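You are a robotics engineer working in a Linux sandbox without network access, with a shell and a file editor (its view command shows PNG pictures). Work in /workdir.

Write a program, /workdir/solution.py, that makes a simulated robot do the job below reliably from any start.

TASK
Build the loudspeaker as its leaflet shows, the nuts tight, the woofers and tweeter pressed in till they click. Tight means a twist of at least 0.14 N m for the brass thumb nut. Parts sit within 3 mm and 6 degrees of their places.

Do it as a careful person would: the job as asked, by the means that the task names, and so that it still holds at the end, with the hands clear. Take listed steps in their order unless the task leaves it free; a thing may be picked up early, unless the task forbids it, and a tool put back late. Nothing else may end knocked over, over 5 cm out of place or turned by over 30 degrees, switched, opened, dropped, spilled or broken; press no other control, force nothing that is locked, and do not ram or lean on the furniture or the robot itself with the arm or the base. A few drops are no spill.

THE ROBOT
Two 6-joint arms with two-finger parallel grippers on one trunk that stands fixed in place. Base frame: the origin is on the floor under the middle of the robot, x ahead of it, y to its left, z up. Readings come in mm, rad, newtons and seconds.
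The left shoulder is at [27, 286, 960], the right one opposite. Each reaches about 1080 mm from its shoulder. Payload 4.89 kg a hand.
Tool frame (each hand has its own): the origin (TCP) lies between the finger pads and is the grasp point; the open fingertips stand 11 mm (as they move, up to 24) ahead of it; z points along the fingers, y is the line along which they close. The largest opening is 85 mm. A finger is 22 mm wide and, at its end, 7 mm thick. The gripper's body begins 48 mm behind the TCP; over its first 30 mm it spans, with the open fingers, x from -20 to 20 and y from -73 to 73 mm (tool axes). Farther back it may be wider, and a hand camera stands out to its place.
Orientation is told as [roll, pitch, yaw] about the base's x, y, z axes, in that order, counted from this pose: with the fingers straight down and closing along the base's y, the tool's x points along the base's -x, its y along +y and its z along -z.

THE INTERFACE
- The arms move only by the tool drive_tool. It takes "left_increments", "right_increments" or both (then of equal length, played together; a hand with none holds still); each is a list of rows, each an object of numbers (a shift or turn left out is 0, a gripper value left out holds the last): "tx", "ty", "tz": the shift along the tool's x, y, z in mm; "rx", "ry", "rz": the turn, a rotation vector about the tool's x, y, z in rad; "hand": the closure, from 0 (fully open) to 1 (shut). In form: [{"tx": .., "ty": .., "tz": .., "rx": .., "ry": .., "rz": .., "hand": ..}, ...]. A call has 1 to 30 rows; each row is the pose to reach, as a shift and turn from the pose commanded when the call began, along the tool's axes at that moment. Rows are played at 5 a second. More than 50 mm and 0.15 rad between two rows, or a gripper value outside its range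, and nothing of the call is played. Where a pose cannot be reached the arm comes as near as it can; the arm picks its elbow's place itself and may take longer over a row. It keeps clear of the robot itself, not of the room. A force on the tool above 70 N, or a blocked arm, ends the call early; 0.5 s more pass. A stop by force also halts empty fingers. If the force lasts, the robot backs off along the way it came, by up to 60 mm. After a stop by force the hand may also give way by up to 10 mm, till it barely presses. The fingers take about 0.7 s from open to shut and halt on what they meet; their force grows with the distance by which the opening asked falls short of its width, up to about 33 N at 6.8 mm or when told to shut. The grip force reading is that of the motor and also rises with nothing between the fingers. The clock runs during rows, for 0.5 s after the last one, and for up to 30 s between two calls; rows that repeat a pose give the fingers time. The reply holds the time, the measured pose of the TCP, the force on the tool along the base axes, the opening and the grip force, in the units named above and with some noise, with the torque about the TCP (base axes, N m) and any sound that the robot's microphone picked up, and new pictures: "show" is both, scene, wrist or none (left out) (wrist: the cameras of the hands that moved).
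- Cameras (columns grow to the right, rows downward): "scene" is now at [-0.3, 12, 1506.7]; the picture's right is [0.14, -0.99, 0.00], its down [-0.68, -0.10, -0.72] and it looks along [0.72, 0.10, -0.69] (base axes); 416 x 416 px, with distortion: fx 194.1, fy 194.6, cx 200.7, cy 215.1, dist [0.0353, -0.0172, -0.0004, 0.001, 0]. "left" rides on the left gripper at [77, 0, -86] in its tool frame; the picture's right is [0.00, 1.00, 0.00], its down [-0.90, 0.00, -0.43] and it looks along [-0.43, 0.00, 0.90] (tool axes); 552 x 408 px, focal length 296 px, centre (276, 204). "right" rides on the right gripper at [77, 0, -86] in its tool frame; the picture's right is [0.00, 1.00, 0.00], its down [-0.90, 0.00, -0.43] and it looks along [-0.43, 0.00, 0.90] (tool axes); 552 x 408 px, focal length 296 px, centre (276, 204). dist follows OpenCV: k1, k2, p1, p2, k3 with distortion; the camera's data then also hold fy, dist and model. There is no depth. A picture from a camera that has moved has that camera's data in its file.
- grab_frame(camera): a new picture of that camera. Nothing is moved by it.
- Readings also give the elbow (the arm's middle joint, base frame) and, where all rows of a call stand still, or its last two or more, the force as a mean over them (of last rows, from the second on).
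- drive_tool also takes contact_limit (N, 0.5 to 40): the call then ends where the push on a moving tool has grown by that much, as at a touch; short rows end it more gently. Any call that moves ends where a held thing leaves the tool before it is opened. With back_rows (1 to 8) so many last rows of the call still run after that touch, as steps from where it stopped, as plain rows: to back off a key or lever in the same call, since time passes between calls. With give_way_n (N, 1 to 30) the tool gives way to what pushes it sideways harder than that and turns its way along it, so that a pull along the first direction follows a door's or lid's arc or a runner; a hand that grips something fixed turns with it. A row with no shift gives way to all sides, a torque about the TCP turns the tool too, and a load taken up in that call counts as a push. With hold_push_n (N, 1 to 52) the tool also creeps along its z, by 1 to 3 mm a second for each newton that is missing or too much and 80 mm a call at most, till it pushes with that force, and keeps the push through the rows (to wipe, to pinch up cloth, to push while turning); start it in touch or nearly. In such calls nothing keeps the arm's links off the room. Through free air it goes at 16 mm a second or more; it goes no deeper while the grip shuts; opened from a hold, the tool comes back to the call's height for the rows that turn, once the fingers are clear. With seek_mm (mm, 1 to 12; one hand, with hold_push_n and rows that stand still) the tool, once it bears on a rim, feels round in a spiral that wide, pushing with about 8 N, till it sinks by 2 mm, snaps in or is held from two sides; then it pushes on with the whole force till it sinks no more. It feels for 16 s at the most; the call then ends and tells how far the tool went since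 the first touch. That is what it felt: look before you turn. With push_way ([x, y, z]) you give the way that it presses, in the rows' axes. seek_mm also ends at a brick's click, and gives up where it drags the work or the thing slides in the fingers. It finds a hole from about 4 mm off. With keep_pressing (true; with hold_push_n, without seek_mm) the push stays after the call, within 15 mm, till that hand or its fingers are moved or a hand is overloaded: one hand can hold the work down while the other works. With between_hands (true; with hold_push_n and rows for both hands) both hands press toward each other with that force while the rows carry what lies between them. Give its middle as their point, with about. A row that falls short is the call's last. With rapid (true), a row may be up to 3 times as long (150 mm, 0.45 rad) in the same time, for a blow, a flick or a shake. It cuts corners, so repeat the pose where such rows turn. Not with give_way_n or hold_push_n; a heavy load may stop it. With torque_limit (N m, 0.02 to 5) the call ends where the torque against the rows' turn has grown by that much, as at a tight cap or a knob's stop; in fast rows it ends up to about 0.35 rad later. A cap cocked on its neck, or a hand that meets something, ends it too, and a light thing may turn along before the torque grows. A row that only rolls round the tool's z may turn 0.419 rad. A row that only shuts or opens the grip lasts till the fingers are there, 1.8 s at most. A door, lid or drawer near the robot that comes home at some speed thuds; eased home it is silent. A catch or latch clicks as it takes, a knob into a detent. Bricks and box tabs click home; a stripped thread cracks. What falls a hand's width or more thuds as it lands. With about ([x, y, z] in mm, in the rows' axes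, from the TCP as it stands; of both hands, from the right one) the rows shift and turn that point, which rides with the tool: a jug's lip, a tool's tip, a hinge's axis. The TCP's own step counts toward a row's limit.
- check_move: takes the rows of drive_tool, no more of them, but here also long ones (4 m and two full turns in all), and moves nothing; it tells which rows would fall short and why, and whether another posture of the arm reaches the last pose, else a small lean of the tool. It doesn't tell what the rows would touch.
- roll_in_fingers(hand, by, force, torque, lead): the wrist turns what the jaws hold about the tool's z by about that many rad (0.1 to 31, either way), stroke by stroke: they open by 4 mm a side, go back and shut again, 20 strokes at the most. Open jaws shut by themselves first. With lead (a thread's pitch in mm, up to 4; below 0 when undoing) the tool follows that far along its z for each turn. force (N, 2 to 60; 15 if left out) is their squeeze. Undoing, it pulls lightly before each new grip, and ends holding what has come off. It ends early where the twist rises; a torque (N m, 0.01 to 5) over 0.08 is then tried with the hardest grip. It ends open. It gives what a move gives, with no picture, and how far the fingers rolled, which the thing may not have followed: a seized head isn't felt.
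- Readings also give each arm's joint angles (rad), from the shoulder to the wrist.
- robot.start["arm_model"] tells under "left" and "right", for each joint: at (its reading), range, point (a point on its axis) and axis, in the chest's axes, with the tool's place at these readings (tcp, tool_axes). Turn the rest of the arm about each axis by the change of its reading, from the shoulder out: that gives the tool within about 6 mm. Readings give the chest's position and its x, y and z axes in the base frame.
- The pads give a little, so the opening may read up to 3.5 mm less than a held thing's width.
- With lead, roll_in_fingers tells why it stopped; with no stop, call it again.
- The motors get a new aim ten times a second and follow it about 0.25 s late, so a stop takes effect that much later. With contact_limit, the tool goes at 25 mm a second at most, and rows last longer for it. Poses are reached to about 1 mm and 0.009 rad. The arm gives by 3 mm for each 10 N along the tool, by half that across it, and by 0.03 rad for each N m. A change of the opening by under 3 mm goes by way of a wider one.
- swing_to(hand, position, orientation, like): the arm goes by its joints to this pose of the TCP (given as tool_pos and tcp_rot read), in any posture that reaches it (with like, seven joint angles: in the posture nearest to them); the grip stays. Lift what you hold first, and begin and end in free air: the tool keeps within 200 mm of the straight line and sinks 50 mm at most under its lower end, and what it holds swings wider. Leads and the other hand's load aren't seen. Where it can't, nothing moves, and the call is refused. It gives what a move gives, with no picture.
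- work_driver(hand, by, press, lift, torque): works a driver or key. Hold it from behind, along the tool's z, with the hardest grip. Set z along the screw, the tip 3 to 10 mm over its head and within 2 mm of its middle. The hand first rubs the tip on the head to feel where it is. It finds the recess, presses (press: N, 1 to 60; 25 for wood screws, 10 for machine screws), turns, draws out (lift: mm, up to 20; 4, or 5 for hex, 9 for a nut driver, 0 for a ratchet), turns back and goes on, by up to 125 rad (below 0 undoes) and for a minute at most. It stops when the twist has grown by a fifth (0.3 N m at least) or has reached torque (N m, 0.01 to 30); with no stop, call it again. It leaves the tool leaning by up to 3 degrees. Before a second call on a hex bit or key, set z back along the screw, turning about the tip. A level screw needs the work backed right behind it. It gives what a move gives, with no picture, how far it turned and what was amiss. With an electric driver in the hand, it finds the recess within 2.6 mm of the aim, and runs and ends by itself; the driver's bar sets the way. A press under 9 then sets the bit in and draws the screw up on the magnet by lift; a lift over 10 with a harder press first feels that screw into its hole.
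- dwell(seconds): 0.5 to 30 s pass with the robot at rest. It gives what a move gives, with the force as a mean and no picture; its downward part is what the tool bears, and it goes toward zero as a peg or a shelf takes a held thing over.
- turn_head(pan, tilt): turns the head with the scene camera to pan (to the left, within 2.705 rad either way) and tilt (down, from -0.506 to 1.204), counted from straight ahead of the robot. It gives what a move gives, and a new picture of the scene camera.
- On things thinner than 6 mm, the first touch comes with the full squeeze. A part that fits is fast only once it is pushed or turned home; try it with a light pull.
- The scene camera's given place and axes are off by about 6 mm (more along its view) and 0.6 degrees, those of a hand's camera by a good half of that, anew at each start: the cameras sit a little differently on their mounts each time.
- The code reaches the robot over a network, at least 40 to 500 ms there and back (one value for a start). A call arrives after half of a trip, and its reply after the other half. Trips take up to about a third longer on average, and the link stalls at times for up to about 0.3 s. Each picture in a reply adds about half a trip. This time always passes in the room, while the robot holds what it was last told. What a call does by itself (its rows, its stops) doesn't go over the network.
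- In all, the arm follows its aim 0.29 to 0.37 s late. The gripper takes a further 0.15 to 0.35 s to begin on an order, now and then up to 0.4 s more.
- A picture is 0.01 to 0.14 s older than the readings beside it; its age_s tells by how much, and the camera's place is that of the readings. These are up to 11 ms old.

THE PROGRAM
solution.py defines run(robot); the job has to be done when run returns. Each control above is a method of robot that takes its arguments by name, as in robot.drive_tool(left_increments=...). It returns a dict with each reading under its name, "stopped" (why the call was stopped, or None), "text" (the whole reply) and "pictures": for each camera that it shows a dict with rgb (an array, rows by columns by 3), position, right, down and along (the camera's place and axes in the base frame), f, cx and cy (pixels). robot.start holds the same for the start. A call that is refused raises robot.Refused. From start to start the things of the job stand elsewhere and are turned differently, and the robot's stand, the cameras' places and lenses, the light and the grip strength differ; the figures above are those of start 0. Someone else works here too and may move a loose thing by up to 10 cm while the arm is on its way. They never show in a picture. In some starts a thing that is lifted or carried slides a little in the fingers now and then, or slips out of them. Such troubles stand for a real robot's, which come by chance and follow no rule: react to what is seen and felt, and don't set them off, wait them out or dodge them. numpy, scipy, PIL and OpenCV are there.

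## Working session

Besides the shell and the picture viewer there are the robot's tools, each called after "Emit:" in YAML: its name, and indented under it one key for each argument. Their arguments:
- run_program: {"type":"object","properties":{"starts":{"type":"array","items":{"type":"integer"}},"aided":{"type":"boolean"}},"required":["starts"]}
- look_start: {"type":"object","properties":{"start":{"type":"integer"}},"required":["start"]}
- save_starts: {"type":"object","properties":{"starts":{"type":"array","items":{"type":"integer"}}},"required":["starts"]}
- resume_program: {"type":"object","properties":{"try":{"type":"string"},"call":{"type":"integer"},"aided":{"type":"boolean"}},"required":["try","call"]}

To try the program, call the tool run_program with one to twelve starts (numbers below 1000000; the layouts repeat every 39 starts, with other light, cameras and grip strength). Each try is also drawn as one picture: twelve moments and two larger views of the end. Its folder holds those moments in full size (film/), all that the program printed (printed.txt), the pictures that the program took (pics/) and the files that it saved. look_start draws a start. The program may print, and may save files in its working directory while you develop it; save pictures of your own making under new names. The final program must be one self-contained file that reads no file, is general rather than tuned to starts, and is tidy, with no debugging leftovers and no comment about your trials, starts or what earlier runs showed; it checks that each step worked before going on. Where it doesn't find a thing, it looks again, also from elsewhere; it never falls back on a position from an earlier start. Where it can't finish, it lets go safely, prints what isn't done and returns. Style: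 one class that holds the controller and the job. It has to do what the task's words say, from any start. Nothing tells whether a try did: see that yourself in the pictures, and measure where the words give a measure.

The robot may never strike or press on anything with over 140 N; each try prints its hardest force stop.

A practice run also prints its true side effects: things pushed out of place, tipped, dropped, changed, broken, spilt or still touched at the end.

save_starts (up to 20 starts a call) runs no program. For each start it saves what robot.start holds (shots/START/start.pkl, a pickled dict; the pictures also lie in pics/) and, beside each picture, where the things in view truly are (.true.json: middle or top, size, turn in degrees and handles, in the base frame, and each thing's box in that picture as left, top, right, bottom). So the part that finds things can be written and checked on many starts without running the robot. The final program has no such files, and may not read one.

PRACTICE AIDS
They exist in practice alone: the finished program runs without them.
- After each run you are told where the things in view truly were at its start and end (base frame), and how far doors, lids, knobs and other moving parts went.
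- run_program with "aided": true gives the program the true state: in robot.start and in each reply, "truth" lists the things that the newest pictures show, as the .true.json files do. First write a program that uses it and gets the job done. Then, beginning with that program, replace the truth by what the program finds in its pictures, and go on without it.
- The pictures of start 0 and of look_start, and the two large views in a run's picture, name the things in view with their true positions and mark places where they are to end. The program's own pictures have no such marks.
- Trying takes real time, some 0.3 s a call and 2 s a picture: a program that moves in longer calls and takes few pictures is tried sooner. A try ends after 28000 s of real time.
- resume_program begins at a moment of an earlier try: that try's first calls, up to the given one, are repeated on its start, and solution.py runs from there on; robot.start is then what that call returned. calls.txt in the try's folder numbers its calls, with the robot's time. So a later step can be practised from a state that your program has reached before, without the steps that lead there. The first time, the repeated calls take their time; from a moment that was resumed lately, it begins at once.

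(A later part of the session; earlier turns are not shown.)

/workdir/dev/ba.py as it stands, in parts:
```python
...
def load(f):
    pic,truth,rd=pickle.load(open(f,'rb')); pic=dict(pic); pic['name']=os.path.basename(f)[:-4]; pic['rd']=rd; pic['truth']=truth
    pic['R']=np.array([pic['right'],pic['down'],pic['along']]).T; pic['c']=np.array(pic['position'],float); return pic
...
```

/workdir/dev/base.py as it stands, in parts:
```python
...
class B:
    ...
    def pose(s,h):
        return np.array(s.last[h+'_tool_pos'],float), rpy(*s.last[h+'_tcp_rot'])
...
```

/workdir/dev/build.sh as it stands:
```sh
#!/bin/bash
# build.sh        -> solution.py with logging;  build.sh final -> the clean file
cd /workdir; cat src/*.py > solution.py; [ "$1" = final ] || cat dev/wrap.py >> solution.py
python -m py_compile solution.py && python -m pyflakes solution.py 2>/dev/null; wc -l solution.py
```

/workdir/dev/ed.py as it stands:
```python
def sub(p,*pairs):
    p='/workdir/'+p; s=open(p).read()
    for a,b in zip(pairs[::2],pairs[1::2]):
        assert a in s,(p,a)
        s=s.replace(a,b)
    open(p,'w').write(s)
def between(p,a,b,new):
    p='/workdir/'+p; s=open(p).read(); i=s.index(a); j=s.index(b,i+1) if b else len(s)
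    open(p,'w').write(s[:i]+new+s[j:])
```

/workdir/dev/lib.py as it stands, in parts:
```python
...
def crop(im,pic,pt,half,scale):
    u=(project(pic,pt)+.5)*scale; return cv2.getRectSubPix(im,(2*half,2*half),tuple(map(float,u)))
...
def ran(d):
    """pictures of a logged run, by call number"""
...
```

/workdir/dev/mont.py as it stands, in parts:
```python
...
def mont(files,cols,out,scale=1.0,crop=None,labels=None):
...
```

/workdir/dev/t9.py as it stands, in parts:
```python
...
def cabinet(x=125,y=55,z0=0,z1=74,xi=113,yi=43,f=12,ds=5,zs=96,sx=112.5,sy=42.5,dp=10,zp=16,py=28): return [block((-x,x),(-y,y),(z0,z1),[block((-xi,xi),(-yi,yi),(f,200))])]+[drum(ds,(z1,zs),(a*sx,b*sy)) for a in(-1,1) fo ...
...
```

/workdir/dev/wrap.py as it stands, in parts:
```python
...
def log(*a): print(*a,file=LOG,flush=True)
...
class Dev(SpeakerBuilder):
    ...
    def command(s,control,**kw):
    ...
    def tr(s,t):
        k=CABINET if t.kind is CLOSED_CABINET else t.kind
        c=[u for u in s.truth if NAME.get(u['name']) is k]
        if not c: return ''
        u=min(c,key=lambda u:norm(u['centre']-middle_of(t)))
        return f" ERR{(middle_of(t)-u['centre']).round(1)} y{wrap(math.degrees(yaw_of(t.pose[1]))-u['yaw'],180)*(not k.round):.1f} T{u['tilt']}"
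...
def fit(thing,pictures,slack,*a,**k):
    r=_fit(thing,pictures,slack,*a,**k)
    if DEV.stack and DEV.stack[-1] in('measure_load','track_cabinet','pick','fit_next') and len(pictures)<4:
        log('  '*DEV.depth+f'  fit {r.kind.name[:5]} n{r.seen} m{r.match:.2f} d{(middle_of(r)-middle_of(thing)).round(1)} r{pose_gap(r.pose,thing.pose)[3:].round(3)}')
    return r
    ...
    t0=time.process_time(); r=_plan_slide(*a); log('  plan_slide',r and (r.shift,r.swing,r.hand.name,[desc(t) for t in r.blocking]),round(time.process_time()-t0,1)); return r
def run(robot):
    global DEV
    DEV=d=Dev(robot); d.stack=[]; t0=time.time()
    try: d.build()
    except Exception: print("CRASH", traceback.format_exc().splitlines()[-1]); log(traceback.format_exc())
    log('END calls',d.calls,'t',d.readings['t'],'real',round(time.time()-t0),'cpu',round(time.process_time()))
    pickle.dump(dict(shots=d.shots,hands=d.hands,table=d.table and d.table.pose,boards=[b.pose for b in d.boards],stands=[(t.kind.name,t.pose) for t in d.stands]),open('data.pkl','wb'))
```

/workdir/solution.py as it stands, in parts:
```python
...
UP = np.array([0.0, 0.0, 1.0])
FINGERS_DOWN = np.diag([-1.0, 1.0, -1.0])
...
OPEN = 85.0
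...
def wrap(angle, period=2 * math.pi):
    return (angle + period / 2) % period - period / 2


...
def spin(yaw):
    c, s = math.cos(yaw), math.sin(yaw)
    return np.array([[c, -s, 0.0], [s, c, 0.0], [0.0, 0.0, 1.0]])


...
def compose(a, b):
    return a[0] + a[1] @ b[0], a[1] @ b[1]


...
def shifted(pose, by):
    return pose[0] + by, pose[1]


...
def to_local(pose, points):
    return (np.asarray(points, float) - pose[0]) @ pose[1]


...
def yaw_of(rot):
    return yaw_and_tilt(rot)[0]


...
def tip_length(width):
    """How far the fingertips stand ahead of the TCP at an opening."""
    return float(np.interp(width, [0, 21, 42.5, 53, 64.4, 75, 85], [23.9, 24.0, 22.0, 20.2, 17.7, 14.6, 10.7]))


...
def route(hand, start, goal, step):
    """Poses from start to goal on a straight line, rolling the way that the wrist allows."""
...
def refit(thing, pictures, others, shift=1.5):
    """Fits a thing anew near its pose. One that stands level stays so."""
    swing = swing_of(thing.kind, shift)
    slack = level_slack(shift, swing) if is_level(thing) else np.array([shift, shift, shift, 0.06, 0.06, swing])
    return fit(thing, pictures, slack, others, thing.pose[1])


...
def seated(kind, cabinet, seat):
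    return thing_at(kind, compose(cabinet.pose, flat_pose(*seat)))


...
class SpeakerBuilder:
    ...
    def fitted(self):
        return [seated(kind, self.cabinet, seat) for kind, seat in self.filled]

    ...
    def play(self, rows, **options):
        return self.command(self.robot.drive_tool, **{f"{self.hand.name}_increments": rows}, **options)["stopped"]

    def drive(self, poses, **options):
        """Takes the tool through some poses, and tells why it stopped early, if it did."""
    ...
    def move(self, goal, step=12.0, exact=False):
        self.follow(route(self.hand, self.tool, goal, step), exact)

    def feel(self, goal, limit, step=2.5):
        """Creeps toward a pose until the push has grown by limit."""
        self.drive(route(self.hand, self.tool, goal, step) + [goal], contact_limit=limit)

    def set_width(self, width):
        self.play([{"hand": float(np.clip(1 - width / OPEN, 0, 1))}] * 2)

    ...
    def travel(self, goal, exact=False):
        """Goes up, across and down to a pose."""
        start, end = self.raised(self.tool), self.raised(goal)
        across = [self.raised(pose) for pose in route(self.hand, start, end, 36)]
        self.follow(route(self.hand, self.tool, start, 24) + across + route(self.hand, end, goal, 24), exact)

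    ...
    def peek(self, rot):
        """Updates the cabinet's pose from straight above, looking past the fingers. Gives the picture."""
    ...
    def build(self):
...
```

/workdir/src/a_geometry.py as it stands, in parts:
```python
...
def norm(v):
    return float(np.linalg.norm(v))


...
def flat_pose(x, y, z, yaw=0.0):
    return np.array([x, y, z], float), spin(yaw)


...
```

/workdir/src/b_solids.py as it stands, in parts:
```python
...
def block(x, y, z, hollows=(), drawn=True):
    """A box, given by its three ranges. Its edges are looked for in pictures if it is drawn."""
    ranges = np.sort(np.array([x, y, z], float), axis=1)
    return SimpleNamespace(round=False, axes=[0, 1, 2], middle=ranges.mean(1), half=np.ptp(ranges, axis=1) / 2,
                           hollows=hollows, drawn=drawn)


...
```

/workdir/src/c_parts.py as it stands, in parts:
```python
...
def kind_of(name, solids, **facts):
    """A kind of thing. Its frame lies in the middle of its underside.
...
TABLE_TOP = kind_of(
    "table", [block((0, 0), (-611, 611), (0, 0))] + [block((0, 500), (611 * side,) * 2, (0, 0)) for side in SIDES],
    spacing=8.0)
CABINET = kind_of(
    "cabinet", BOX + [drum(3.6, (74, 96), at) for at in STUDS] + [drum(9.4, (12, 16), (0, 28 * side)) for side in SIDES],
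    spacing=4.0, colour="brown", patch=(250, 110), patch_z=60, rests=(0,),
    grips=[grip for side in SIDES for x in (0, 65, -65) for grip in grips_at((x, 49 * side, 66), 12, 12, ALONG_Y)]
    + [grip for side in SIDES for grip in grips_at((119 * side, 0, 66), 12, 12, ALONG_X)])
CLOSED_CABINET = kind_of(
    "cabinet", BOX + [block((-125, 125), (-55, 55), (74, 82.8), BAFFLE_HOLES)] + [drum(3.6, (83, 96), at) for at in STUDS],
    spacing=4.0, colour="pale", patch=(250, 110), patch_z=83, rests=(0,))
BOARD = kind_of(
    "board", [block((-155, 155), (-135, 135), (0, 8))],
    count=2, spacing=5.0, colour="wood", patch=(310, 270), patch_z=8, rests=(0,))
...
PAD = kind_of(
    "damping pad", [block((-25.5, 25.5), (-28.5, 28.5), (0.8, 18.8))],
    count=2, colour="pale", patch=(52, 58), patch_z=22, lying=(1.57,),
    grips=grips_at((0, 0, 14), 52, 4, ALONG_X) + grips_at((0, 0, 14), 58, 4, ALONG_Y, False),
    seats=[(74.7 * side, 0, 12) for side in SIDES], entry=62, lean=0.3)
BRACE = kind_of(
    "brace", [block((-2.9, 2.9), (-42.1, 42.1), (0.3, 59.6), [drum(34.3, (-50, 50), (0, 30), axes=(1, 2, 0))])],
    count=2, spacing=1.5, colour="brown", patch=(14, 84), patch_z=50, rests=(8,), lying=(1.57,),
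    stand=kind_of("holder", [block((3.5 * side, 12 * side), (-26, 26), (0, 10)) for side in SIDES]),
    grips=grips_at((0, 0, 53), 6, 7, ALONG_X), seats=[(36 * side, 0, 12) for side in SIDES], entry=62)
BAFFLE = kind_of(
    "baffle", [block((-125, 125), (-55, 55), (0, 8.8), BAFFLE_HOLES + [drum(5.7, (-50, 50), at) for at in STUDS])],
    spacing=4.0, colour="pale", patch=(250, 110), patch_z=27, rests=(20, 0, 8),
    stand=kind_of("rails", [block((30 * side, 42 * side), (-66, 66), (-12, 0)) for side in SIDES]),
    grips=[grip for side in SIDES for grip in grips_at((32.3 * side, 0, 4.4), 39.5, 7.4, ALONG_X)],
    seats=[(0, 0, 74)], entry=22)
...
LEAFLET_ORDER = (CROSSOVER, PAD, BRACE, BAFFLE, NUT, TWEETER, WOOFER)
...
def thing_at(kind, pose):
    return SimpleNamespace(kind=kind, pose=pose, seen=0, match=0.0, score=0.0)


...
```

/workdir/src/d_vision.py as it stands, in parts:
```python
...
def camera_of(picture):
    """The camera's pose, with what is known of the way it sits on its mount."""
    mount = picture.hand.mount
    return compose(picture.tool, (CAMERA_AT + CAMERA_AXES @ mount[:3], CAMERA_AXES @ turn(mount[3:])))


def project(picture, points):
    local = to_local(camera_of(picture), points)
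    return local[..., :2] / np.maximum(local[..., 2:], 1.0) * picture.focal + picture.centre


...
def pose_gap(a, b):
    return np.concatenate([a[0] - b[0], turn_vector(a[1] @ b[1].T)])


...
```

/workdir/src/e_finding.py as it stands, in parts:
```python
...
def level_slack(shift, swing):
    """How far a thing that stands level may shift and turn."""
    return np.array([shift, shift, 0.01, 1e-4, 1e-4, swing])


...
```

```bash
cd /workdir; ls runs | tail -8; ls runs/017_start60; grep -n "" runs/017_start60/log.txt | sed -n '20,200p' | cut -c1-190
```

```text
014_start72
014_start73
014_start77
015_start60
015_start75
016_start60
016_start75
017_start60
calls.txt
data.pkl
film
film.png
log.txt
pics
printed.txt
solution.py
20:    thumb[ 792.5 -190.2  754.3] y0.5 T0.0 m0.77
21:    thumb[ 907.7 -221.8  754.3] y0.0 T0.0 m0.76
22:#31 t62 place_cabinet
23:      fit cabin n1332 m0.78 d[-0.3  0.4 -0. ] r[0. 0. 0.]
24:  #35 track_cabinet -> cabin[722.3  41.7 788. ] y139.4 T0.0 m0.61 ERR[-0.7  0.7  0. ] y0.4 T0 (0.1s)
25:  #35 take_stock -> missing  (0.4s)
26:  plan_slide None 0.2
27:#35 t91 fit_next crossover board
28:  #35 t91 pick cross[ 816.1 -289.6  759.8] y46.4 T0.0 m0.84 
29:      #40 take_stock -> missing  (0.6s)
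30:    #40 inspect -> cross[ 816.1 -289.7  759.8] y46.5 T0.0 m0.86 ERR[ 0.1  0.3 -0.2] y0.5 T0 (0.6s)
31:      fit cross n310 m0.84 d[-0.3  0.3 -0. ] r[ 0.  0. -0.]
32:      fit cross n953 m0.84 d[-0.1  0.1 -0. ] r[ 0. -0. -0.]
33:  #50 pick -> True right w29.0 [ 815.7 -290.8  807.9] y-44 T0 (1.0s)
34:  #50 t123 insert (0, 0, 16)
35:        fit cabin n638 m0.67 d[ 0.5 -0.5  0. ] r[ 0. -0. -0.]
36:    #52 track_cabinet -> cabin[722.8  41.2 788. ] y139.4 T0.0 m0.61 ERR[-0.2  0.2  0. ] y0.4 T0 (0.0s)
37:        fit cross n221 m0.36 d[0.1 0.  0. ] r[ 0. -0.  0.]
38:        fit cross n230 m0.40 d[ 0.6  0.6 -1.5] r[ 0.11 -0.09  0.  ]
39:    #54 measure_load -> cross[725.1  41.4 836.2] y139.3 T0.2 m0.00 ERR[-0.9  0.4 -0.8] y-0.7 T0 (0.1s)
40:       #59 STOP stopped in row 24 (right hand): the force on the tool changed by as much as was asked; the commanded pose now   [723.6, 41.0, 797.1] [0.3, 0.4, -0.1] w 29.0
41:       #64 STOP stopped in row 6 (right hand): the force on the tool changed by as much as was asked; the commanded pose now l  [724.0, 41.1, 790.9] [-0.2, 1.1, -0.1] w 29.0
42:    #64 lower -> True [724.   41.1 790.9] y49 T1 (0.0s)
43:      fit cabin n673 m0.66 d[ 0.1 -0.5  0. ] r[ 0. -0.  0.]
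44:  #69 track_cabinet -> cabin[722.9  40.7 788. ] y139.4 T0.0 m0.61 ERR[-0.1 -0.3  0. ] y0.4 T0 (0.1s)
45:   SEAT cross[722.9  40.7 767.8] y139.4 T0.0 m0.00  ERR[-0.1  0.7 -0.1] y-0.6 T0
46:#69 t156 fit_next damping pad
47:  #69 t156 pick dampi[679.7 283.  757.2] y116.7 T1.4 m0.82 
48:      #74 take_stock -> missing  (1.1s)
49:    #74 inspect -> dampi[680.3 283.  755.9] y116.6 T0.5 m0.79 ERR[ 0.3  0.  -2.1] y0.6 T0 (1.1s)
50:      fit dampi n152 m0.63 d[-0.   0.1  0. ] r[-0. -0.  0.]
51:      fit dampi n458 m0.75 d[0. 0. 0.] r[-0. -0.  0.]
52:  #84 pick -> True left w52.0 [681.2 282.5 804.4] y27 T0 (1.3s)
53:  #84 t187 insert (74.7, 0, 12)
54:     #85 STOP stopped in row 13 (left hand): the held thing left the tool; the commanded pose is now the measured one ['thud'] [754.7, 79.5, 928.6] [-0.7, 0.0, -0.9] w 0.1
55:    #85 !! insert: the damping pad slipped out of the fingers
56:  #85 !! fit_next: the damping pad slipped out of the fingers
57:#85 t190 recover
58:      fit cabin n1209 m0.74 d[ 0.1 -0.  -0. ] r[ 0. -0.  0.]
59:  #91 track_cabinet -> cabin[723.   40.7 788. ] y139.4 T0.0 m0.61 ERR[ 0.  -0.3  0. ] y0.4 T0 (0.1s)
60:  #91 take_stock -> missing  (0.8s)
61:#91 t203 fit_next damping pad
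62:  #91 t203 pick dampi[714.7 189.4 752.9] y127.4 T8.0 m0.87 
63:      #95 take_stock -> missing  (1.0s)
64:    #95 inspect -> dampi[714.9 189.  753.8] y126.7 T6.2 m0.74 ERR[-0.1  0.  -1.2] y-0.3 T8 (1.0s)
65:      fit dampi n114 m0.75 d[0.  0.1 0.3] r[0.02 0.02 0.01]
66:      fit dampi n492 m0.75 d[0.1 0.  0. ] r[-0.    0.01 -0.  ]
67:  #107 pick -> True right w52.1 [716.4 188.3 801.5] y37 T6 (1.2s)
68:  #107 t239 insert (74.7, 0, 12)
69:        fit cabin n629 m0.68 d[ 0.2 -0.1 -0. ] r[ 0. -0.  0.]
70:    #109 track_cabinet -> cabin[723.2  40.6 788. ] y139.5 T0.0 m0.61 ERR[ 0.2 -0.4  0. ] y0.5 T0 (0.1s)
71:        fit dampi n141 m0.45 d[-0.   0.1  0. ] r[ 0. -0. -0.]
72:        fit dampi n152 m0.46 d[0.  0.1 0.2] r[ 0.01 -0.01 -0.01]
73:    #111 measure_load -> dampi[669.4  88.1 840.2] y139.6 T17.1 m0.00 ERR[ 0.4  0.1 -1.8] y-0.4 T19 (0.0s)
74:       #117 STOP stopped in row 6 (right hand): the force on the tool changed by as much as was asked; the commanded pose now l  [674.4, 82.6, 789.2] [-1.3, 0.1, 0.4] w 52.1
75:    #117 lower -> True [674.4  82.6 789.2] y49 T17 (0.0s)
76:      fit cabin n652 m0.68 d[-0.1  0.2 -0. ] r[ 0. -0.  0.]
77:  #122 track_cabinet -> cabin[723.1  40.8 788. ] y139.5 T0.0 m0.61 ERR[ 0.1 -0.2  0. ] y0.5 T0 (0.1s)
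78:   SEAT dampi[666.3  89.3 761.8] y139.5 T0.0 m0.00  ERR[-1.7  2.3 -0.2] y1.5 T0
79:#122 t265 fit_next damping pad
80:  #122 t265 pick dampi[643.3 504.4 753.1] y1.1 T7.8 m0.79 
81:      #127 take_stock -> missing  (0.8s)
82:    #127 inspect -> dampi[643.8 505.  752.1] y0.9 T7.3 m0.74 ERR[-0.2 -0.  -1.9] y-0.1 T8 (0.9s)
83:      fit dampi n152 m0.73 d[-0.1 -0.4  0.9] r[-0.    0.02 -0.  ]
84:      fit dampi n495 m0.72 d[-0.2 -0.2  0.5] r[-0.    0.01 -0.  ]
85:  #137 pick -> False left w52.1 [642.6 503.4 799.7] y91 T10 (1.0s)
86:  #137 t297 set_down 
87:        fit dampi n140 m0.19 d[0.  0.1 0. ] r[-0.  0.  0.]
88:        fit dampi n152 m0.60 d[ 0.   3.  -1.3] r[0.01 0.   0.  ]
89:    #139 measure_load -> dampi[643.5 505.9 863.7] y0.9 T6.4 m0.00 ERR[-0.5  2.9 -3.3] y-0.1 T8 (0.1s)
90:       #145 STOP stopped in row 10 (left hand): the force on the tool changed by as much as was asked; the commanded pose now l  [869.1, 119.0, 772.4] [0.5, 0.3, 1.6] w 52.1
91:    #145 lower -> True [869.1 119.  772.4] y-15 T16 (0.0s)
92:  #147 t316 pick dampi[874.9 117.2 749.8] y-105.0 T0.0 m0.00 
93:      #152 take_stock -> missing  (0.8s)
94:    #152 inspect -> dampi[872.8 117.8 748.3] y75.2 T0.7 m0.75 ERR[-0.2 -0.2 -1.7] y0.2 T0 (0.8s)
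95:      fit dampi n152 m0.65 d[ 0.1 -0.1  0. ] r[-0.01 -0.02  0.  ]
96:      fit dampi n530 m0.73 d[ 0.1 -0.   0.1] r[-0.01 -0.01  0.  ]
97:  #162 pick -> True left w51.8 [871.8 117.8 794.1] y-15 T1 (1.0s)
98:  #162 t343 insert (-74.7, 0, 12)
99:        fit cabin n586 m0.65 d[-0.7 -0.4  0. ] r[ 0. -0. -0.]
100:    #164 track_cabinet -> cabin[722.4  40.4 788. ] y139.5 T0.0 m0.61 ERR[-0.6 -0.6  0. ] y0.5 T0 (0.1s)
101:        fit dampi n152 m0.59 d[0.1 0.1 0.2] r[-0.  0. -0.]
102:        fit dampi n152 m0.61 d[0.3 0.5 0.2] r[ 0. -0. -0.]
103:    #166 measure_load -> dampi[774.8  -6.5 842.6] y139.7 T17.3 m0.00 ERR[ 0.8 -0.5 -1.4] y0.7 T17 (0.0s)
104:       #172 STOP stopped in row 6 (left hand): the force on the tool changed by as much as was asked; the commanded pose now li  [770.4, -1.2, 788.3] [0.1, -0.7, 1.5] w 51.8
105:    #172 lower -> True [770.4  -1.2 788.3] y49 T17 (0.0s)
106:      fit cabin n586 m0.66 d[ 0.7 -0.1  0. ] r[ 0. -0.  0.]
107:  #177 track_cabinet -> cabin[723.1  40.4 788. ] y139.5 T0.0 m0.61 ERR[ 0.1 -0.6  0. ] y0.5 T0 (0.1s)
108:   SEAT dampi[779.9  -8.1 761.8] y139.5 T0.0 m0.00  ERR[ 2.9 -2.1 -0.2] y0.5 T0
109:#177 t371 fit_next brace
110:  #177 t371 pick brace[625.4 270.8 778. ] y2.4 T0.0 m0.77 
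111:      #181 take_stock -> missing  (0.4s)
112:    #181 inspect -> brace[625.2 270.6 777.9] y2.5 T0.0 m0.87 ERR[-0.8 -0.4 -0.1] y0.5 T0 (0.4s)
113:      fit brace n204 m0.82 d[ 0.4 -0.3 -0. ] r[ 0.  0. -0.]
114:      fit brace n917 m0.83 d[ 0.1 -0.  -0. ] r[ 0. -0.  0.]
115:  #193 pick -> True right w6.0 [624.4 270.1 844.3] y93 T0 (0.6s)
116:  #193 t405 insert (36, 0, 12)
117:        fit cabin n636 m0.67 d[-0.1  0.1  0. ] r[-0. -0. -0.]
118:    #195 track_cabinet -> cabin[723.   40.4 788. ] y139.5 T0.0 m0.61 ERR[ 0.  -0.6  0. ] y0.5 T0 (0.1s)
119:        fit brace n169 m0.43 d[-0.3 -0.1 -0. ] r[ 0.   -0.01 -0.  ]
120:        fit brace n144 m0.70 d[-0.   0.5 -0.8] r[ 0.01 -0.01 -0.  ]
121:    #197 measure_load -> brace[696.5  63.  852.4] y-40.7 T0.8 m0.00 ERR[ 0.5  0.  -0.6] y-0.7 T0 (0.0s)
122:       #202 STOP stopped in row 5 (right hand): the force on the tool changed by as much as was asked; the commanded pose now l  [694.6, 64.1, 883.8] [-1.2, -0.5, -0.6] w 6.0
123:       #207 STOP stopped in row 4 (right hand): the force on the tool changed by as much as was asked; the commanded pose now l  [695.7, 63.3, 883.9] [0.6, -0.7, 0.3] w 6.0
124:       #212 STOP stopped in row 4 (right hand): the force on the tool changed by as much as was asked; the commanded pose now l  [695.2, 64.0, 884.0] [-1.0, 0.7, 0.5] w 6.0
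125:       #217 STOP stopped in row 13 (right hand): the force on the tool changed by as much as was asked; the commanded pose now   [696.9, 64.8, 861.4] [-0.7, 0.8, -0.8] w 6.0
126:       #222 STOP stopped in row 16 (right hand): the force on the tool changed by as much as was asked; the commanded pose now   [694.9, 63.2, 831.6] [-0.9, 0.1, -0.9] w 6.0
127:       #227 STOP stopped in row 7 (right hand): the force on the tool changed by as much as was asked; the commanded pose now l  [697.0, 63.0, 822.5] [-0.8, 0.5, 1.1] w 6.0
128:    #227 lower -> True [697.   63.  822.5] y50 T1 (0.1s)
129:      fit cabin n652 m0.68 d[ 1.4 -1.1  0. ] r[-0. -0.  0.]
130:  #232 track_cabinet -> cabin[724.4  39.4 788. ] y139.5 T0.0 m0.61 ERR[0.4 0.4 0. ] y-0.5 T0 (0.1s)
131:   SEAT brace[697.   62.7 782. ] y139.5 T0.0 m0.00  ERR[ 1.  -0.3 -0. ] y-0.5 T0
132:#232 t462 fit_next brace
133:  #232 t462 pick brace[619.5 410.6 777.9] y2.4 T0.0 m0.78 
134:      #237 take_stock -> missing  (0.3s)
135:    #237 inspect -> brace[619.5 410.8 777.9] y2.5 T0.0 m0.83 ERR[ 0.5 -0.2 -0.1] y0.5 T0 (0.4s)
136:      fit brace n204 m0.79 d[ 0.  -0.8 -0. ] r[ 0.  0. -0.]
137:      fit brace n923 m0.82 d[-0. -0. -0.] r[ 0.  0. -0.]
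138:  #247 pick -> True left w6.2 [620.3 411.1 843.4] y92 T0 (0.6s)
139:  #247 t492 insert (-36, 0, 12)
140:        fit cabin n567 m0.65 d[ 0.  -0.6  0. ] r[0. 0. 0.]
141:    #249 track_cabinet -> cabin[724.5  38.8 788. ] y139.5 T0.0 m0.61 ERR[ 0.5 -0.2  0. ] y-0.5 T0 (0.1s)
142:        fit brace n168 m0.16 d[ 0.  -0.1  0. ] r[ 0.  0. -0.]
143:        fit brace n85 m0.28 d[ -8.4 -10.1   1. ] r[ 0.21 -0.17  0.  ]
144:    #251 measure_load -> brace[751.8  13.7 854. ] y-40.7 T0.1 m0.00 ERR[-0.2  1.7  9. ] y0.3 T1 (0.1s)
145:       #256 STOP stopped in row 3 (left hand): the force on the tool changed by as much as was asked; the commanded pose now li  [752.9, 14.3, 891.6] [0.1, -0.3, -0.4] w 6.2
146:       #261 STOP stopped in row 4 (left hand): the force on the tool changed by as much as was asked; the commanded pose now li  [753.9, 13.9, 891.0] [-0.3, 0.6, 1.7] w 6.2
147:       #266 STOP stopped in row 3 (left hand): the force on the tool changed by as much as was asked; the commanded pose now li  [752.5, 16.0, 890.9] [0.3, -0.2, 2.1] w 6.2
148:       #271 STOP stopped in row 3 (left hand): the force on the tool changed by as much as was asked; the commanded pose now li  [752.3, 14.5, 893.5] [0.6, 0.8, 1.4] w 6.2
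149:       #276 STOP stopped in row 4 (left hand): the force on the tool changed by as much as was asked; the commanded pose now li  [750.6, 14.7, 893.0] [-0.6, -1.0, 0.5] w 6.2
150:       #281 STOP stopped in row 4 (left hand): the force on the tool changed by as much as was asked; the commanded pose now li  [753.9, 13.6, 892.7] [0.9, 0.4, 0.2] w 6.2
151:       #286 STOP stopped in row 3 (left hand): the force on the tool changed by as much as was asked; the commanded pose now li  [750.7, 15.4, 892.7] [0.4, -0.2, 0.6] w 6.2
152:       #291 STOP stopped in row 4 (left hand): the force on the tool changed by as much as was asked; the commanded pose now li  [753.5, 15.5, 891.9] [0.5, -0.2, 0.3] w 6.2
153:       #296 STOP stopped in row 3 (left hand): the force on the tool changed by as much as was asked; the commanded pose now li  [751.7, 13.4, 892.4] [-0.3, 0.5, 0.1] w 6.2
154:    #297 lower -> False [752.5  13.2 892.1] y50 T0 (0.2s)
155:        fit cabin n569 m0.67 d[-0.2  0.   0. ] r[0. 0. 0.]
156:    #299 track_cabinet -> cabin[724.3  38.8 788. ] y139.7 T0.0 m0.61 ERR[ 0.3 -0.2  0. ] y-0.3 T0 (0.1s)
157:        fit brace n168 m0.22 d[ 0.1 -0.  -0. ] r[0. 0. 0.]
158:        fit brace n169 m0.59 d[-1.3 -2.2 -0.2] r[-0.02  0.03  0.  ]
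159:    #301 measure_load -> brace[749.3  15.1 852.2] y-40.5 T2.3 m0.00 ERR[ 2.3  3.1 12.2] y0.5 T12 (0.1s)
160:       #306 STOP stopped in row 3 (left hand): the force on the tool changed by as much as was asked; the commanded pose now li  [751.9, 15.4, 892.2] [1.7, 1.7, 1.6] w 6.2
161:       #311 STOP stopped in row 4 (left hand): the force on the tool changed by as much as was asked; the commanded pose now li  [752.9, 14.7, 891.9] [0.5, 0.3, -0.3] w 6.2
162:       #316 STOP stopped in row 4 (left hand): the force on the tool changed by as much as was asked; the commanded pose now li  [752.0, 17.3, 891.3] [-0.9, -0.3, 0.0] w 6.2
163:       #321 STOP stopped in row 3 (left hand): the force on the tool changed by as much as was asked; the commanded pose now li  [752.8, 17.4, 891.1] [-0.1, -0.4, -0.8] w 6.2
164:       #326 STOP stopped in row 3 (left hand): the force on the tool changed by as much as was asked; the commanded pose now li  [751.1, 15.5, 891.3] [0.1, 0.5, -0.2] w 6.2
165:       #331 STOP stopped in row 4 (left hand): the force on the tool changed by as much as was asked; the commanded pose now li  [753.5, 14.7, 890.6] [0.2, -1.0, -0.4] w 6.2
166:       #336 STOP stopped in row 4 (left hand): the force on the tool changed by as much as was asked; the commanded pose now li  [752.6, 16.8, 890.0] [0.7, 0.6, 0.5] w 6.2
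167:       #341 STOP stopped in row 4 (left hand): the force on the tool changed by as much as was asked; the commanded pose now li  [752.8, 16.4, 889.5] [0.3, -0.7, 0.3] w 6.2
168:       #346 STOP stopped in row 4 (left hand): the force on the tool changed by as much as was asked; the commanded pose now li  [751.6, 14.8, 889.9] [0.5, 0.5, 0.7] w 6.2
169:    #347 lower -> False [751.9  16.  890.8] y49 T2 (0.2s)
170:    #347 !! insert: the brace does not go into its seat
171:  #347 !! fit_next: the brace does not go into its seat
172:#347 t620 recover
173:  #348 t622 set_down 
174:        fit brace n169 m0.58 d[-0.1 -0.2 -0. ] r[ 0. -0.  0.]
175:        fit brace n170 m0.58 d[-0.6 -0.8  1.8] r[-0.04  0.04  0.  ]
176:    #350 measure_load -> brace[749.8  14.7 890.2] y-40.5 T0.3 m0.00 ERR[ 6.8  5.7 13.2] y0.5 T19 (0.0s)
177:    #351 !! set_down: the left arm did not get where it was sent (None)
178:  #351 !! recover: the left arm did not get where it was sent (None)
179:#351 t629 recover
180:  #352 !! recover: the left arm did not get where it was sent (None)
181:#352 t631 recover
182:  #353 t633 set_down 
183:        fit brace n169 m0.46 d[0.1 0.2 0. ] r[-0.  0. -0.]
184:        fit brace n180 m0.48 d[ 0.4 -2.  -7.2] r[-0.11  0.    0.  ]
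185:    #355 measure_load -> brace[618.  407.2 888.8] y2.3 T0.1 m0.00 ERR[ 1.   5.2 11.8] y0.3 T12 (0.0s)
186:       #361 STOP stopped in row 3 (left hand): the force on the tool changed by as much as was asked; the commanded pose now li  [620.6, 412.3, 841.9] [-1.2, -0.9, 4.4] w 6.2
187:       #366 STOP stopped in row 3 (left hand): the force on the tool changed by as much as was asked; the commanded pose now li  [620.9, 411.9, 841.9] [0.8, -0.7, 0.5] w 6.2
188:       #371 STOP stopped in row 3 (left hand): the force on the tool changed by as much as was asked; the commanded pose now li  [618.7, 411.7, 842.2] [0.9, -0.3, 1.0] w 6.2
189:       #376 STOP stopped in row 4 (left hand): the force on the tool changed by as much as was asked; the commanded pose now li  [621.1, 411.7, 842.1] [0.6, 0.7, 0.0] w 6.2
190:       #381 STOP stopped in row 3 (left hand): the force on the tool changed by as much as was asked; the commanded pose now li  [620.7, 410.8, 841.9] [0.8, 0.5, 0.9] w 6.2
191:       #386 STOP stopped in row 3 (left hand): the force on the tool changed by as much as was asked; the commanded pose now li  [621.8, 410.6, 841.9] [0.7, -0.1, 0.2] w 6.2
192:       #391 STOP stopped in row 3 (left hand): the force on the tool changed by as much as was asked; the commanded pose now li  [618.3, 411.3, 842.3] [0.5, -0.6, 1.2] w 6.2
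193:       #396 STOP stopped in row 4 (left hand): the force on the tool changed by as much as was asked; the commanded pose now li  [619.9, 413.1, 842.2] [1.5, 0.3, 1.5] w 6.2
194:       #401 STOP stopped in row 3 (left hand): the force on the tool changed by as much as was asked; the commanded pose now li  [620.1, 410.4, 842.0] [-0.5, 0.6, 1.3] w 6.2
195:    #402 lower -> False [620.2 410.4 841.9] y92 T2 (0.1s)
196:      fit cabin n182 m0.82 d[ 1.1 -0.6  0. ] r[ 0. -0. -0.]
197:  #409 track_cabinet -> cabin[725.4  38.2 788. ] y139.6 T0.0 m0.61 ERR[ 1.4 -0.8  0. ] y-0.4 T0 (0.1s)
198:  #409 take_stock -> missing  (1.0s)
199:#409 t710 fit_next brace
200:  #409 t710 pick brace[622.1 411.  756.8] y1.1 T77.2 m0.43 
```

```bash
cd /workdir; sed -n '348,356p' runs/017_start60/calls.txt | cut -c1-400; cat runs/017_start60/printed.txt; cat dev/data.py | head -40; ls dev
```

```text
348 622.3 s drive_tool
349 624.0 s drive_tool
350 624.2 s grab_frame
351 628.8 s drive_tool
352 631.2 s drive_tool
353 632.8 s drive_tool
354 634.4 s drive_tool
355 634.6 s grab_frame
356 637.0 s drive_tool
Setback: the damping pad slipped out of the fingers.
Setback: the brace does not go into its seat.
Setback: the left arm did not get where it was sent (None).
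Setback: the left arm did not get where it was sent (None).
Setback: there is no way to grip the brace.
Setback: there is no way to grip the brace.
Setback: there is no way to grip the brace.
Gave up: too many setbacks. Not fitted: 1 x brace, 1 x baffle, 4 x thumb nut, 1 x tweeter, 2 x woofer.
import pickle,numpy as np,glob
S=[39,40,42,43,45,49,55,65,69,72,73,77]
def get(s): return pickle.load(open(f'/workdir/runs/014_start{s}/data.pkl','rb'))
ba.py
base.py
build.sh
cal.pk
collect.py
data.py
e1.py
e2.py
e3.py
e4.py
e5.py
e6.py
e7.py
e8.py
e9.py
ed.py
lib.py
lib0.py
mont.py
rect.py
shapes0.py
show.py
t1.py
t10.py
t11.py
t12.py
t13.py
t2.py
t20.py
t21.py
t22.py
t23.py
t24.py
t25.py
t3.py
t4.py
t5.py
t6.py
t7.py
t8.py
t9.py
tab.py
wrap.py
x.py
```

```bash
cd /workdir/dev; cat mont.py; cat > t26.py <<'E'
from lib import *
D,P=ran('017_start60'); ims=[]
print(sorted(P))
for c,k in ((72,'l'),(74,'l'),(150,'l'),(152,'l'),(122,'f'),(177,'f')):
    p=P[c]; u=[t for t in p.truth if t['name']=='damping pad']
    cam=camera_of(p); t=min(u,key=lambda t:norm(project(p,np.array(t['centre'],float))-(276,180)))
    print(c,t)
    im=cv2.resize(p.rgb[...,::-1],None,fx=4,fy=4,interpolation=cv2.INTER_CUBIC)
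    ims.append(crop(im,p,np.array(t['centre'],float),260,4))
mont(ims,3,'/workdir/v/a.png')
E
python t26.py
```

```text
import sys,cv2,numpy as np
def mont(files,cols,out,scale=1.0,crop=None,labels=None):
    ims=[]
    for i,f in enumerate(files):
        im=cv2.imread(f) if isinstance(f,str) else f
        if crop: im=im[crop[1]:crop[3],crop[0]:crop[2]]
        im=cv2.resize(im,None,fx=scale,fy=scale,interpolation=cv2.INTER_CUBIC)
        if labels: cv2.putText(im,str(labels[i]),(3,14),0,0.5,(0,255,255),1)
        ims.append(im)
    h=max(i.shape[0] for i in ims); w=max(i.shape[1] for i in ims)
    rows=(len(ims)+cols-1)//cols
    M=np.zeros((rows*h,cols*w,3),np.uint8)
    for k,i in enumerate(ims):
        M[(k//cols)*h:(k//cols)*h+i.shape[0],(k%cols)*w:(k%cols)*w+i.shape[1]]=i
    cv2.imwrite(out,M)
[3, 5, 7, 9, 11, 13, 16, 18, 20, 22, 24, 26, 29, 31, 33, 35, 38, 40, 43, 52, 54, 69, 72, 74, 77, 89, 91, 93, 95, 100, 109, 111, 122, 125, 127, 130, 139, 150, 152, 155, 164, 166, 177, 179, 181, 186, 195, 197, 232, 235, 237, 240, 249, 251, 299, 301, 350, 355, 407, 409, 411, 413, 416, 418, 420, 422, 425, 427, 429, 431, 433, 435]
72 {'name': 'damping pad', 'centre': [680.0, 283.0, 758.0], 'size': [52.0, 58.0, 20.0], 'yaw': 116.0, 'tilt': 0, 'foot_top_z': [748.0, 768.0]}
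74 {'name': 'damping pad', 'centre': [680.0, 283.0, 758.0], 'size': [52.0, 58.0, 20.0], 'yaw': 116.0, 'tilt': 0, 'foot_top_z': [748.0, 768.0]}
150 {'name': 'damping pad', 'centre': [873.0, 118.0, 750.0], 'size': [52.0, 58.0, 20.0], 'yaw': 75.0, 'tilt': 0, 'foot_top_z': [740.0, 760.0]}
152 {'name': 'damping pad', 'centre': [873.0, 118.0, 750.0], 'size': [52.0, 58.0, 20.0], 'yaw': 75.0, 'tilt': 0, 'foot_top_z': [740.0, 760.0]}
122 {'name': 'damping pad', 'centre': [668.0, 87.0, 762.0], 'size': [52.0, 58.0, 20.0], 'yaw': 138.0, 'tilt': 0, 'foot_top_z': [752.0, 772.0]}
177 {'name': 'damping pad', 'centre': [668.0, 87.0, 762.0], 'size': [52.0, 58.0, 20.0], 'yaw': 138.0, 'tilt': 0, 'foot_top_z': [752.0, 772.0]}
```

View /workdir/v/a.png

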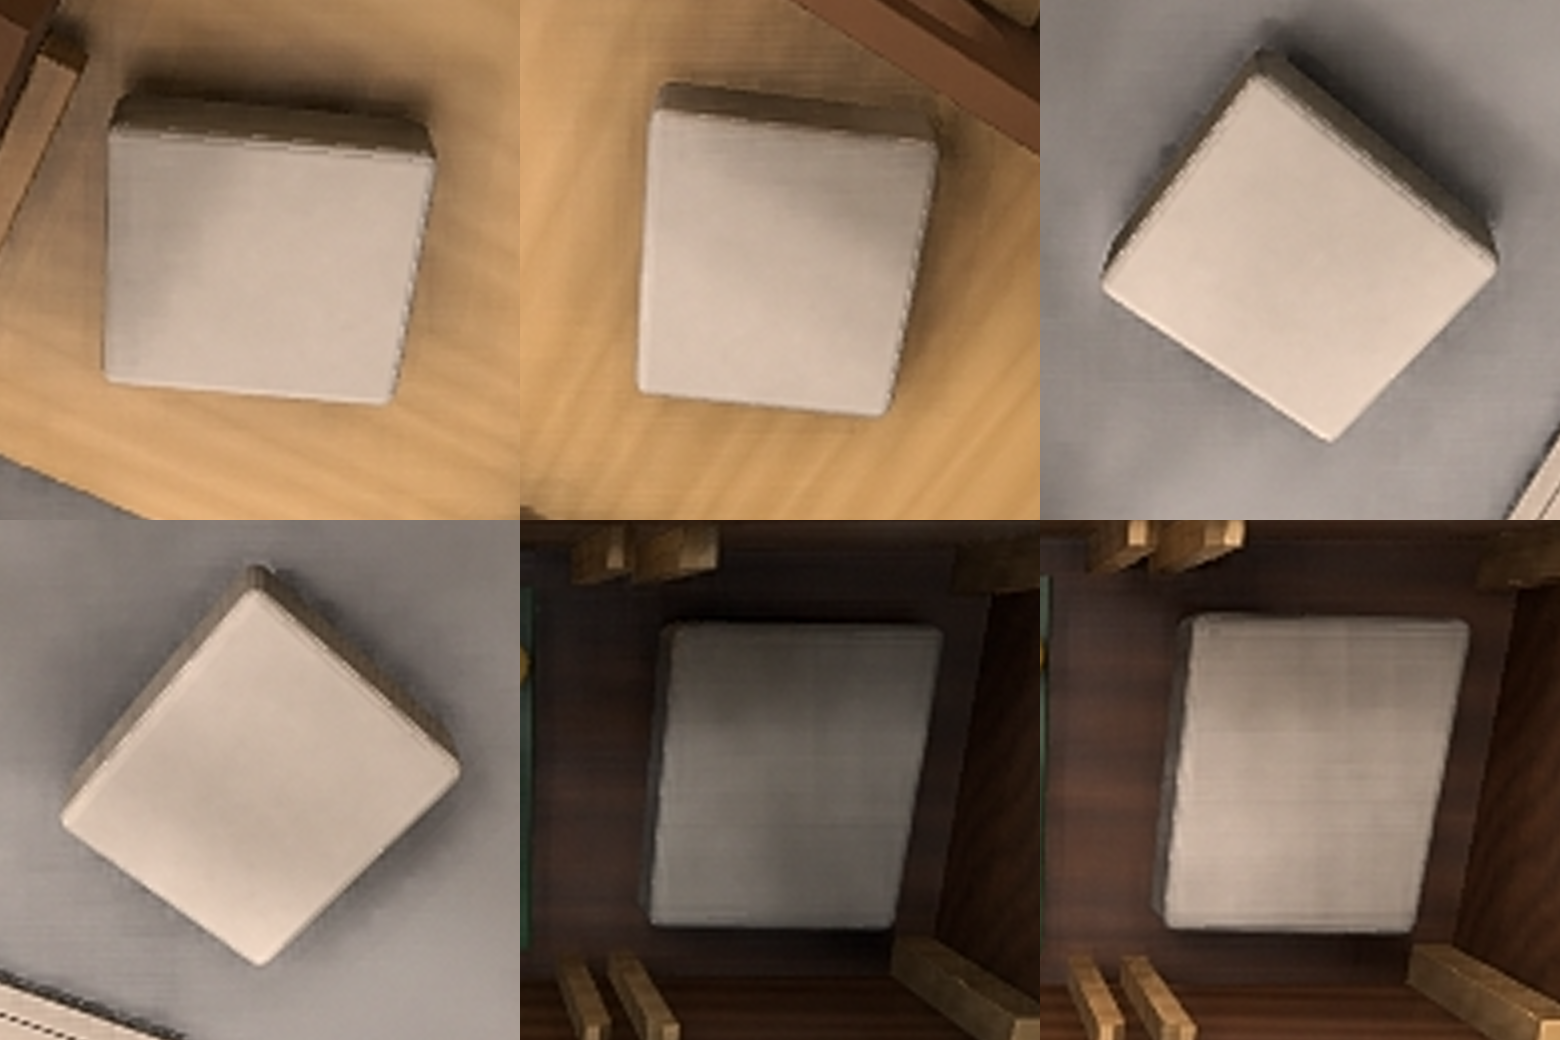

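```bash
cd /workdir/dev; cat > t27.py <<'E'
from lib import *
D,P=ran('017_start60')
cases=[([72,74,77],(680,283,748),116),([150,152,155],(873,118,740),75),([122,177,195,232],(668,87,752),138)]
for cs,at,yaw in cases:
    pics=[P[c] for c in cs]; res=[]
    oth=[pics[0].cabinet]
    for dw in (-0.5,-0.25,0,0.25):
      for z1 in (17,17.5,18,18.5,19,19.5):
        for z0 in (1,2):
            K=kind_of('p',[block((-26-dw,26+dw),(-29-dw,29+dw),(z0,z1))])
            t=fit(thing_at(K,flat_pose(*at,math.radians(yaw))),pics,level_slack(1,.03),oth,wide=False,reaches=(3,2,2,2))
            res.append((round(t.match,3),dw,z0,z1,t.pose[0][:2].round(1)))
    res.sort(key=lambda r:-r[0]); print(cs); [print('  ',r) for r in res[:5]]
E
OMP_NUM_THREADS=1 python t27.py
```

```text
[72, 74, 77]
   (np.float64(0.723), -0.5, 1, 17, array([680.1, 282.9]))
   (np.float64(0.718), -0.5, 1, 17.5, array([679.9, 282.9]))
   (np.float64(0.712), -0.25, 1, 17, array([680. , 282.9]))
   (np.float64(0.694), -0.25, 2, 17, array([679.9, 282.8]))
   (np.float64(0.691), -0.5, 2, 17.5, array([679.9, 282.8]))
[150, 152, 155]
   (np.float64(0.732), -0.25, 1, 17, array([872.9, 117.9]))
   (np.float64(0.726), -0.25, 1, 17.5, array([872.8, 117.9]))
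   (np.float64(0.724), -0.25, 2, 17, array([872.9, 117.9]))
   (np.float64(0.722), -0.25, 2, 17.5, array([872.8, 117.9]))
   (np.float64(0.704), -0.5, 1, 17.5, array([872.8, 117.9]))
[122, 177, 195, 232]
   (np.float64(0.72), -0.5, 1, 18, array([668.1,  86.8]))
   (np.float64(0.719), -0.5, 1, 17.5, array([668.1,  86.9]))
   (np.float64(0.719), -0.5, 2, 18, array([668.1,  86.8]))
   (np.float64(0.719), -0.5, 2, 18.5, array([668.2,  86.7]))
   (np.float64(0.717), -0.5, 2, 17.5, array([668.1,  86.9]))
```

```bash
cd /workdir/dev; cat > resume.py <<'E'
# resume.py <run> <call of a picture> [snippet.py]: solution.py that goes on from that picture's state
from lib import *
import subprocess,base64
D=pickle.load(open(glob.glob(f'/workdir/runs/{sys.argv[1]}*/data.pkl')[-1],'rb')); call=int(sys.argv[2])
s=dict([s for s in D['shots'] if s['call']==call][0]); s.pop('shot'); s.pop('truth')
S=dict(s,hands=D['hands'],table=D['table'],boards=D['boards'],stands=D['stands'])
subprocess.run(['/workdir/dev/build.sh'])
body=open(sys.argv[3]).read() if len(sys.argv)>3 else 'def snippet(s):\n    s.get_bearings=lambda:None\n    if s.filled: s.place_cabinet=lambda:None\n    s.build()\n'
open('/workdir/solution.py','a').write(f'''
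import base64
SNAP=pickle.loads(base64.b64decode({base64.b64encode(pickle.dumps(S))!r}))
{body}''')
E
python - <<'E'
from ed import *
between('dev/wrap.py','def run(robot):',None,'''SNAP=None
def restore(d,S):
    K={k.name:k for k in (*LEAFLET_ORDER,BRACE.stand,BAFFLE.stand)}
    d.hands=S['hands']; d.hand=d.hands[S['hand']=='right']; d.table=thing_at(TABLE_TOP,S['table']); d.facing=yaw_of(S['table'][1]); d.calls=S['call']
    d.boards=[thing_at(BOARD,b) for b in S['boards']]; d.stands=[thing_at(K[k],q) for k,q in S['stands']]
    d.cabinet=thing_at(CLOSED_CABINET if S['cabinet'][1] else CABINET,S['cabinet'][0]); d.loose=[thing_at(K[k],q) for k,q in S['loose']]
    d.filled=[(K[k],[x for x in K[k].seats if tuple(x)==tuple(z)][0]) for k,z in S['filled']]
    d.command(d.robot.dwell,seconds=0.5)
    if S['load']: d.load=SimpleNamespace(kind=K[S['load'][0]],hold=S['load'][1],width=S['load'][2])
def run(robot):
    global DEV
    if SNAP: robot.start.setdefault('head pan, tilt',[0,0])
    DEV=d=Dev(robot); d.stack=[]; t0=time.time()
    try:
        if SNAP: restore(d,SNAP); snippet(d)
        else: d.build()
    except Exception: print("CRASH", traceback.format_exc().splitlines()[-1]); log(traceback.format_exc())
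    log('END calls',d.calls,'t',d.readings['t'],'real',round(time.time()-t0),'cpu',round(time.process_time()))
    pickle.dump(dict(shots=d.shots,hands=d.hands,table=d.table and d.table.pose,boards=[b.pose for b in d.boards],stands=[(t.kind.name,t.pose) for t in d.stands]),open('data.pkl','wb'))
''')
sub('src/c_parts.py','''[block((-25.5, 25.5), (-28.5, 28.5), (0.8, 18.8))]''','''[block((-25.7, 25.7), (-28.7, 28.7), (1.5, 17.4)), block((-22, 22), (-25, 25), (0, 20), drawn=False)]''')
E
cat > s1.py <<'E'
def snippet(s):
    seat=PAD.seats[1]
    def where():
        s.set_width(OPEN); pic=s.peek(s.tool[1])
        t=refit(seated(PAD,s.cabinet,seat),[pic],[s.cabinet,*s.fitted()],3)
        log('PAD',to_local(s.cabinet.pose,t.pose[0]),math.degrees(wrap(yaw_of(t.pose[1])-yaw_of(s.cabinet.pose[1]))),t.match,s.tr(t)); return t
    for shift,yaw,force,w in (((3,0,0),0,2,14),((0,3,0),0,4,14),((-3,-3,0),0.1,3,20)):
        t=where()
        s.set_width(w)
        hold=(np.array([0,0,20+tip_length(w)]),spin(yaw_of(t.pose[1].T@s.tool[1]@FINGERS_DOWN))@FINGERS_DOWN)
        tool=compose(t.pose,hold)
        s.travel(shifted(tool,50*UP)); s.move(shifted(tool,8*UP),exact=True)
        s.feel(shifted(tool,-3*UP),1.5,1.0)
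        log('touch',s.tool[0]-tool[0])
        s.play([{}]*5,hold_push_n=force); log('push',s.tool[0]-tool[0],s.readings['right_force'])
        a=s.tool; b=(a[0]+s.cabinet.pose[1]@shift,spin(yaw)@a[1])
        s.drive(route(s.hand,a,b,0.7)+[b],hold_push_n=force); log('dragged',(s.tool[0]-a[0])@s.cabinet.pose[1],s.readings['right_force'])
        s.move(shifted(s.tool,50*UP),6.)
    where()
E
python resume.py 017_start60 122 s1.py
```

```text
1627 solution.py
```

Emit:
resume_program:
  try: "017_start60"
  call: 122
  aided: true

```text
start 60: the program ran to its end; ended at 340 s after 41 calls; force stops 0; side effects: none; picture: runs/018_start60/film.png
truly, at the start (base frame, mm): speaker cabinet middle [723.0, 41.0, 788.0], turned -41.0 degrees; cabinet brace middle [620.0, 411.0, 778.0], turned 2.0 degrees; cabinet brace middle [626.0, 271.0, 778.0], turned 2.0 degrees; crossover board middle [816.0, -290.0, 760.0], turned 46.0 degrees; damping pad middle [644.0, 505.0, 754.0], turned -179.0 degrees; damping pad middle [680.0, 283.0, 758.0], turned 116.0 degrees; front baffle middle [822.0, 349.0, 764.0], turned -88.0 degrees; woofer middle [692.0, -347.0, 766.0], turned -51.0 degrees; woofer middle [889.0, -481.0, 758.0], turned -38.0 degrees; tweeter middle [630.0, -188.0, 761.0], turned 95.0 degrees; brass thumb nut middle [679.0, -507.0, 746.0], turned 99.0 degrees; brass thumb nut middle [745.0, -213.0, 754.0], turned -103.0 degrees; brass thumb nut middle [793.0, -190.0, 754.0], turned -163.0 degrees; brass thumb nut middle [908.0, -222.0, 754.0], turned 141.0 degrees; speaker panel board middle [752.0, 346.0, 750.0], turned -88.0 degrees; speaker parts board middle [758.0, -273.0, 744.0], turned -91.0 degrees
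truly, at the end (base frame, mm): speaker cabinet middle [723.0, 41.0, 788.0], turned -41.0 degrees; cabinet brace middle [620.0, 411.0, 778.0], turned 2.0 degrees; cabinet brace middle [626.0, 271.0, 778.0], turned 2.0 degrees; crossover board middle [723.0, 40.0, 768.0], turned 140.0 degrees; damping pad middle [644.0, 505.0, 754.0], turned -179.0 degrees; damping pad middle [667.0, 87.0, 762.0], turned 141.0 degrees; front baffle middle [822.0, 349.0, 764.0], turned -88.0 degrees; brass thumb nut middle [793.0, -190.0, 754.0], turned -163.0 degrees; speaker panel board middle [752.0, 346.0, 750.0], turned -88.0 degrees; speaker leaflet middle [1043.0, -74.0, 873.0], turned -89.0 degrees; speaker parts board middle [758.0, -273.0, 744.0], turned -91.0 degrees
```

```bash
cd /workdir; cut -c1-200 runs/018_start60/log.txt
```

```text
    fit cabin n629 m0.68 d[-0.  0.  0.] r[ 0. -0.  0.]
#126 track_cabinet -> cabin[723.2  40.6 788. ] y139.5 T0.0 m0.00 ERR[ 0.2 -0.4  0. ] y0.5 T0 (0.1s)
PAD [72.01  0.42 12.  ] -1.2159985853969695 0.7729602738310482  ERR[ 0.2  0.1 -0. ] y0.3 T0
 #133 STOP stopped in row 11 (right hand): the force on the tool changed by as much as was asked; the commanded pose now   [667.9, 86.4, 796.3] [-0.2, 0.5, 0.1] w 14.0
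touch [-0.27 -0.7   0.33]
push [-0.17 -0.8   0.33] [-0.8, -0.2, 3.5]
dragged [ 2.48  0.02 -0.1 ] [0.5, -0.9, 1.8]
    fit cabin n652 m0.69 d[-0.1  0.   0. ] r[ 0. -0. -0.]
#139 track_cabinet -> cabin[723.1  40.7 788. ] y139.4 T0.0 m0.00 ERR[ 0.1 -0.3  0. ] y0.4 T0 (0.1s)
PAD [74.71  0.25 12.  ] -1.1805111273242328 0.7722447841163457  ERR[ 0.2  0.1 -0. ] y0.2 T0
 #146 STOP stopped in row 10 (right hand): the force on the tool changed by as much as was asked; the commanded pose now   [665.9, 89.7, 796.1] [0.3, 1.0, 0.5] w 14.5
touch [-0.26  0.62  0.13]
push [-0.26  0.52  0.13] [-0.8, -0.6, 5.5]
dragged [-0.31  2.36  0.  ] [0.7, 0.8, 2.3]
    fit cabin n652 m0.69 d[-0.   0.2  0. ] r[-0. -0. -0.]
#152 track_cabinet -> cabin[723.   40.8 788. ] y139.4 T0.0 m0.00 ERR[ 0.  -0.2  0. ] y0.4 T0 (0.2s)
PAD [74.51  3.15 12.  ] -1.056226056046461 0.7815328313168067  ERR[-0.6 -0.1 -0. ] y0.3 T0
 #157 STOP stopped in row 10 (right hand): the force on the tool changed by as much as was asked; the commanded pose now   [664.5, 88.1, 796.0] [-0.3, -0.5, 0.6] w 20.1
touch [0.07 1.15 0.  ]
push [-0.83  1.15  0.1 ] [0.7, -0.6, 2.7]
dragged [-2.52 -2.29 -0.1 ] [-1.4, -1.3, 4.6]
    fit cabin n628 m0.68 d[ 0.3 -0.5  0. ] r[-0.  0.  0.]
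#163 track_cabinet -> cabin[723.4  40.4 788. ] y139.5 T0.0 m0.00 ERR[ 0.4 -0.6  0. ] y0.5 T0 (0.1s)
PAD [73.07  1.73 12.  ] 1.4129530276443747 0.7845362953957475  ERR[-0.3 -0.5 -0. ] y-0.1 T0
END calls 163 t 339.1 real 82 cpu 1
```

```bash
cd /workdir/dev; cat > s2.py <<'E'
def snippet(s):
    rng=np.random.default_rng(1)
    base=(s.cabinet.pose[0]+150*UP,s.tool[1])
    def e(p): g=pose_gap(s.tool,p); return np.r_[g[:3],1000*g[3:]].round(1)
    for k in range(8):
        aim=shifted(base,np.r_[rng.normal(size=2)*(1 if k%2 else 30),0])
        c=s.calls; s.move(aim,exact=True); a=e(aim); n=s.calls-c
        s.play([{}]*2); a2=e(aim)
        g=shifted(aim,-5*UP); s.feel(g,3.5); b=e(g)
        g=shifted(aim,-25*UP); s.feel(g,3.5); c=e(g)
        s.command(s.robot.dwell,seconds=1); d=e(g)
        log(n,a,a2,b,c,d)
E
python resume.py 017_start60 122 s2.py
```

```text
1627 solution.py
```

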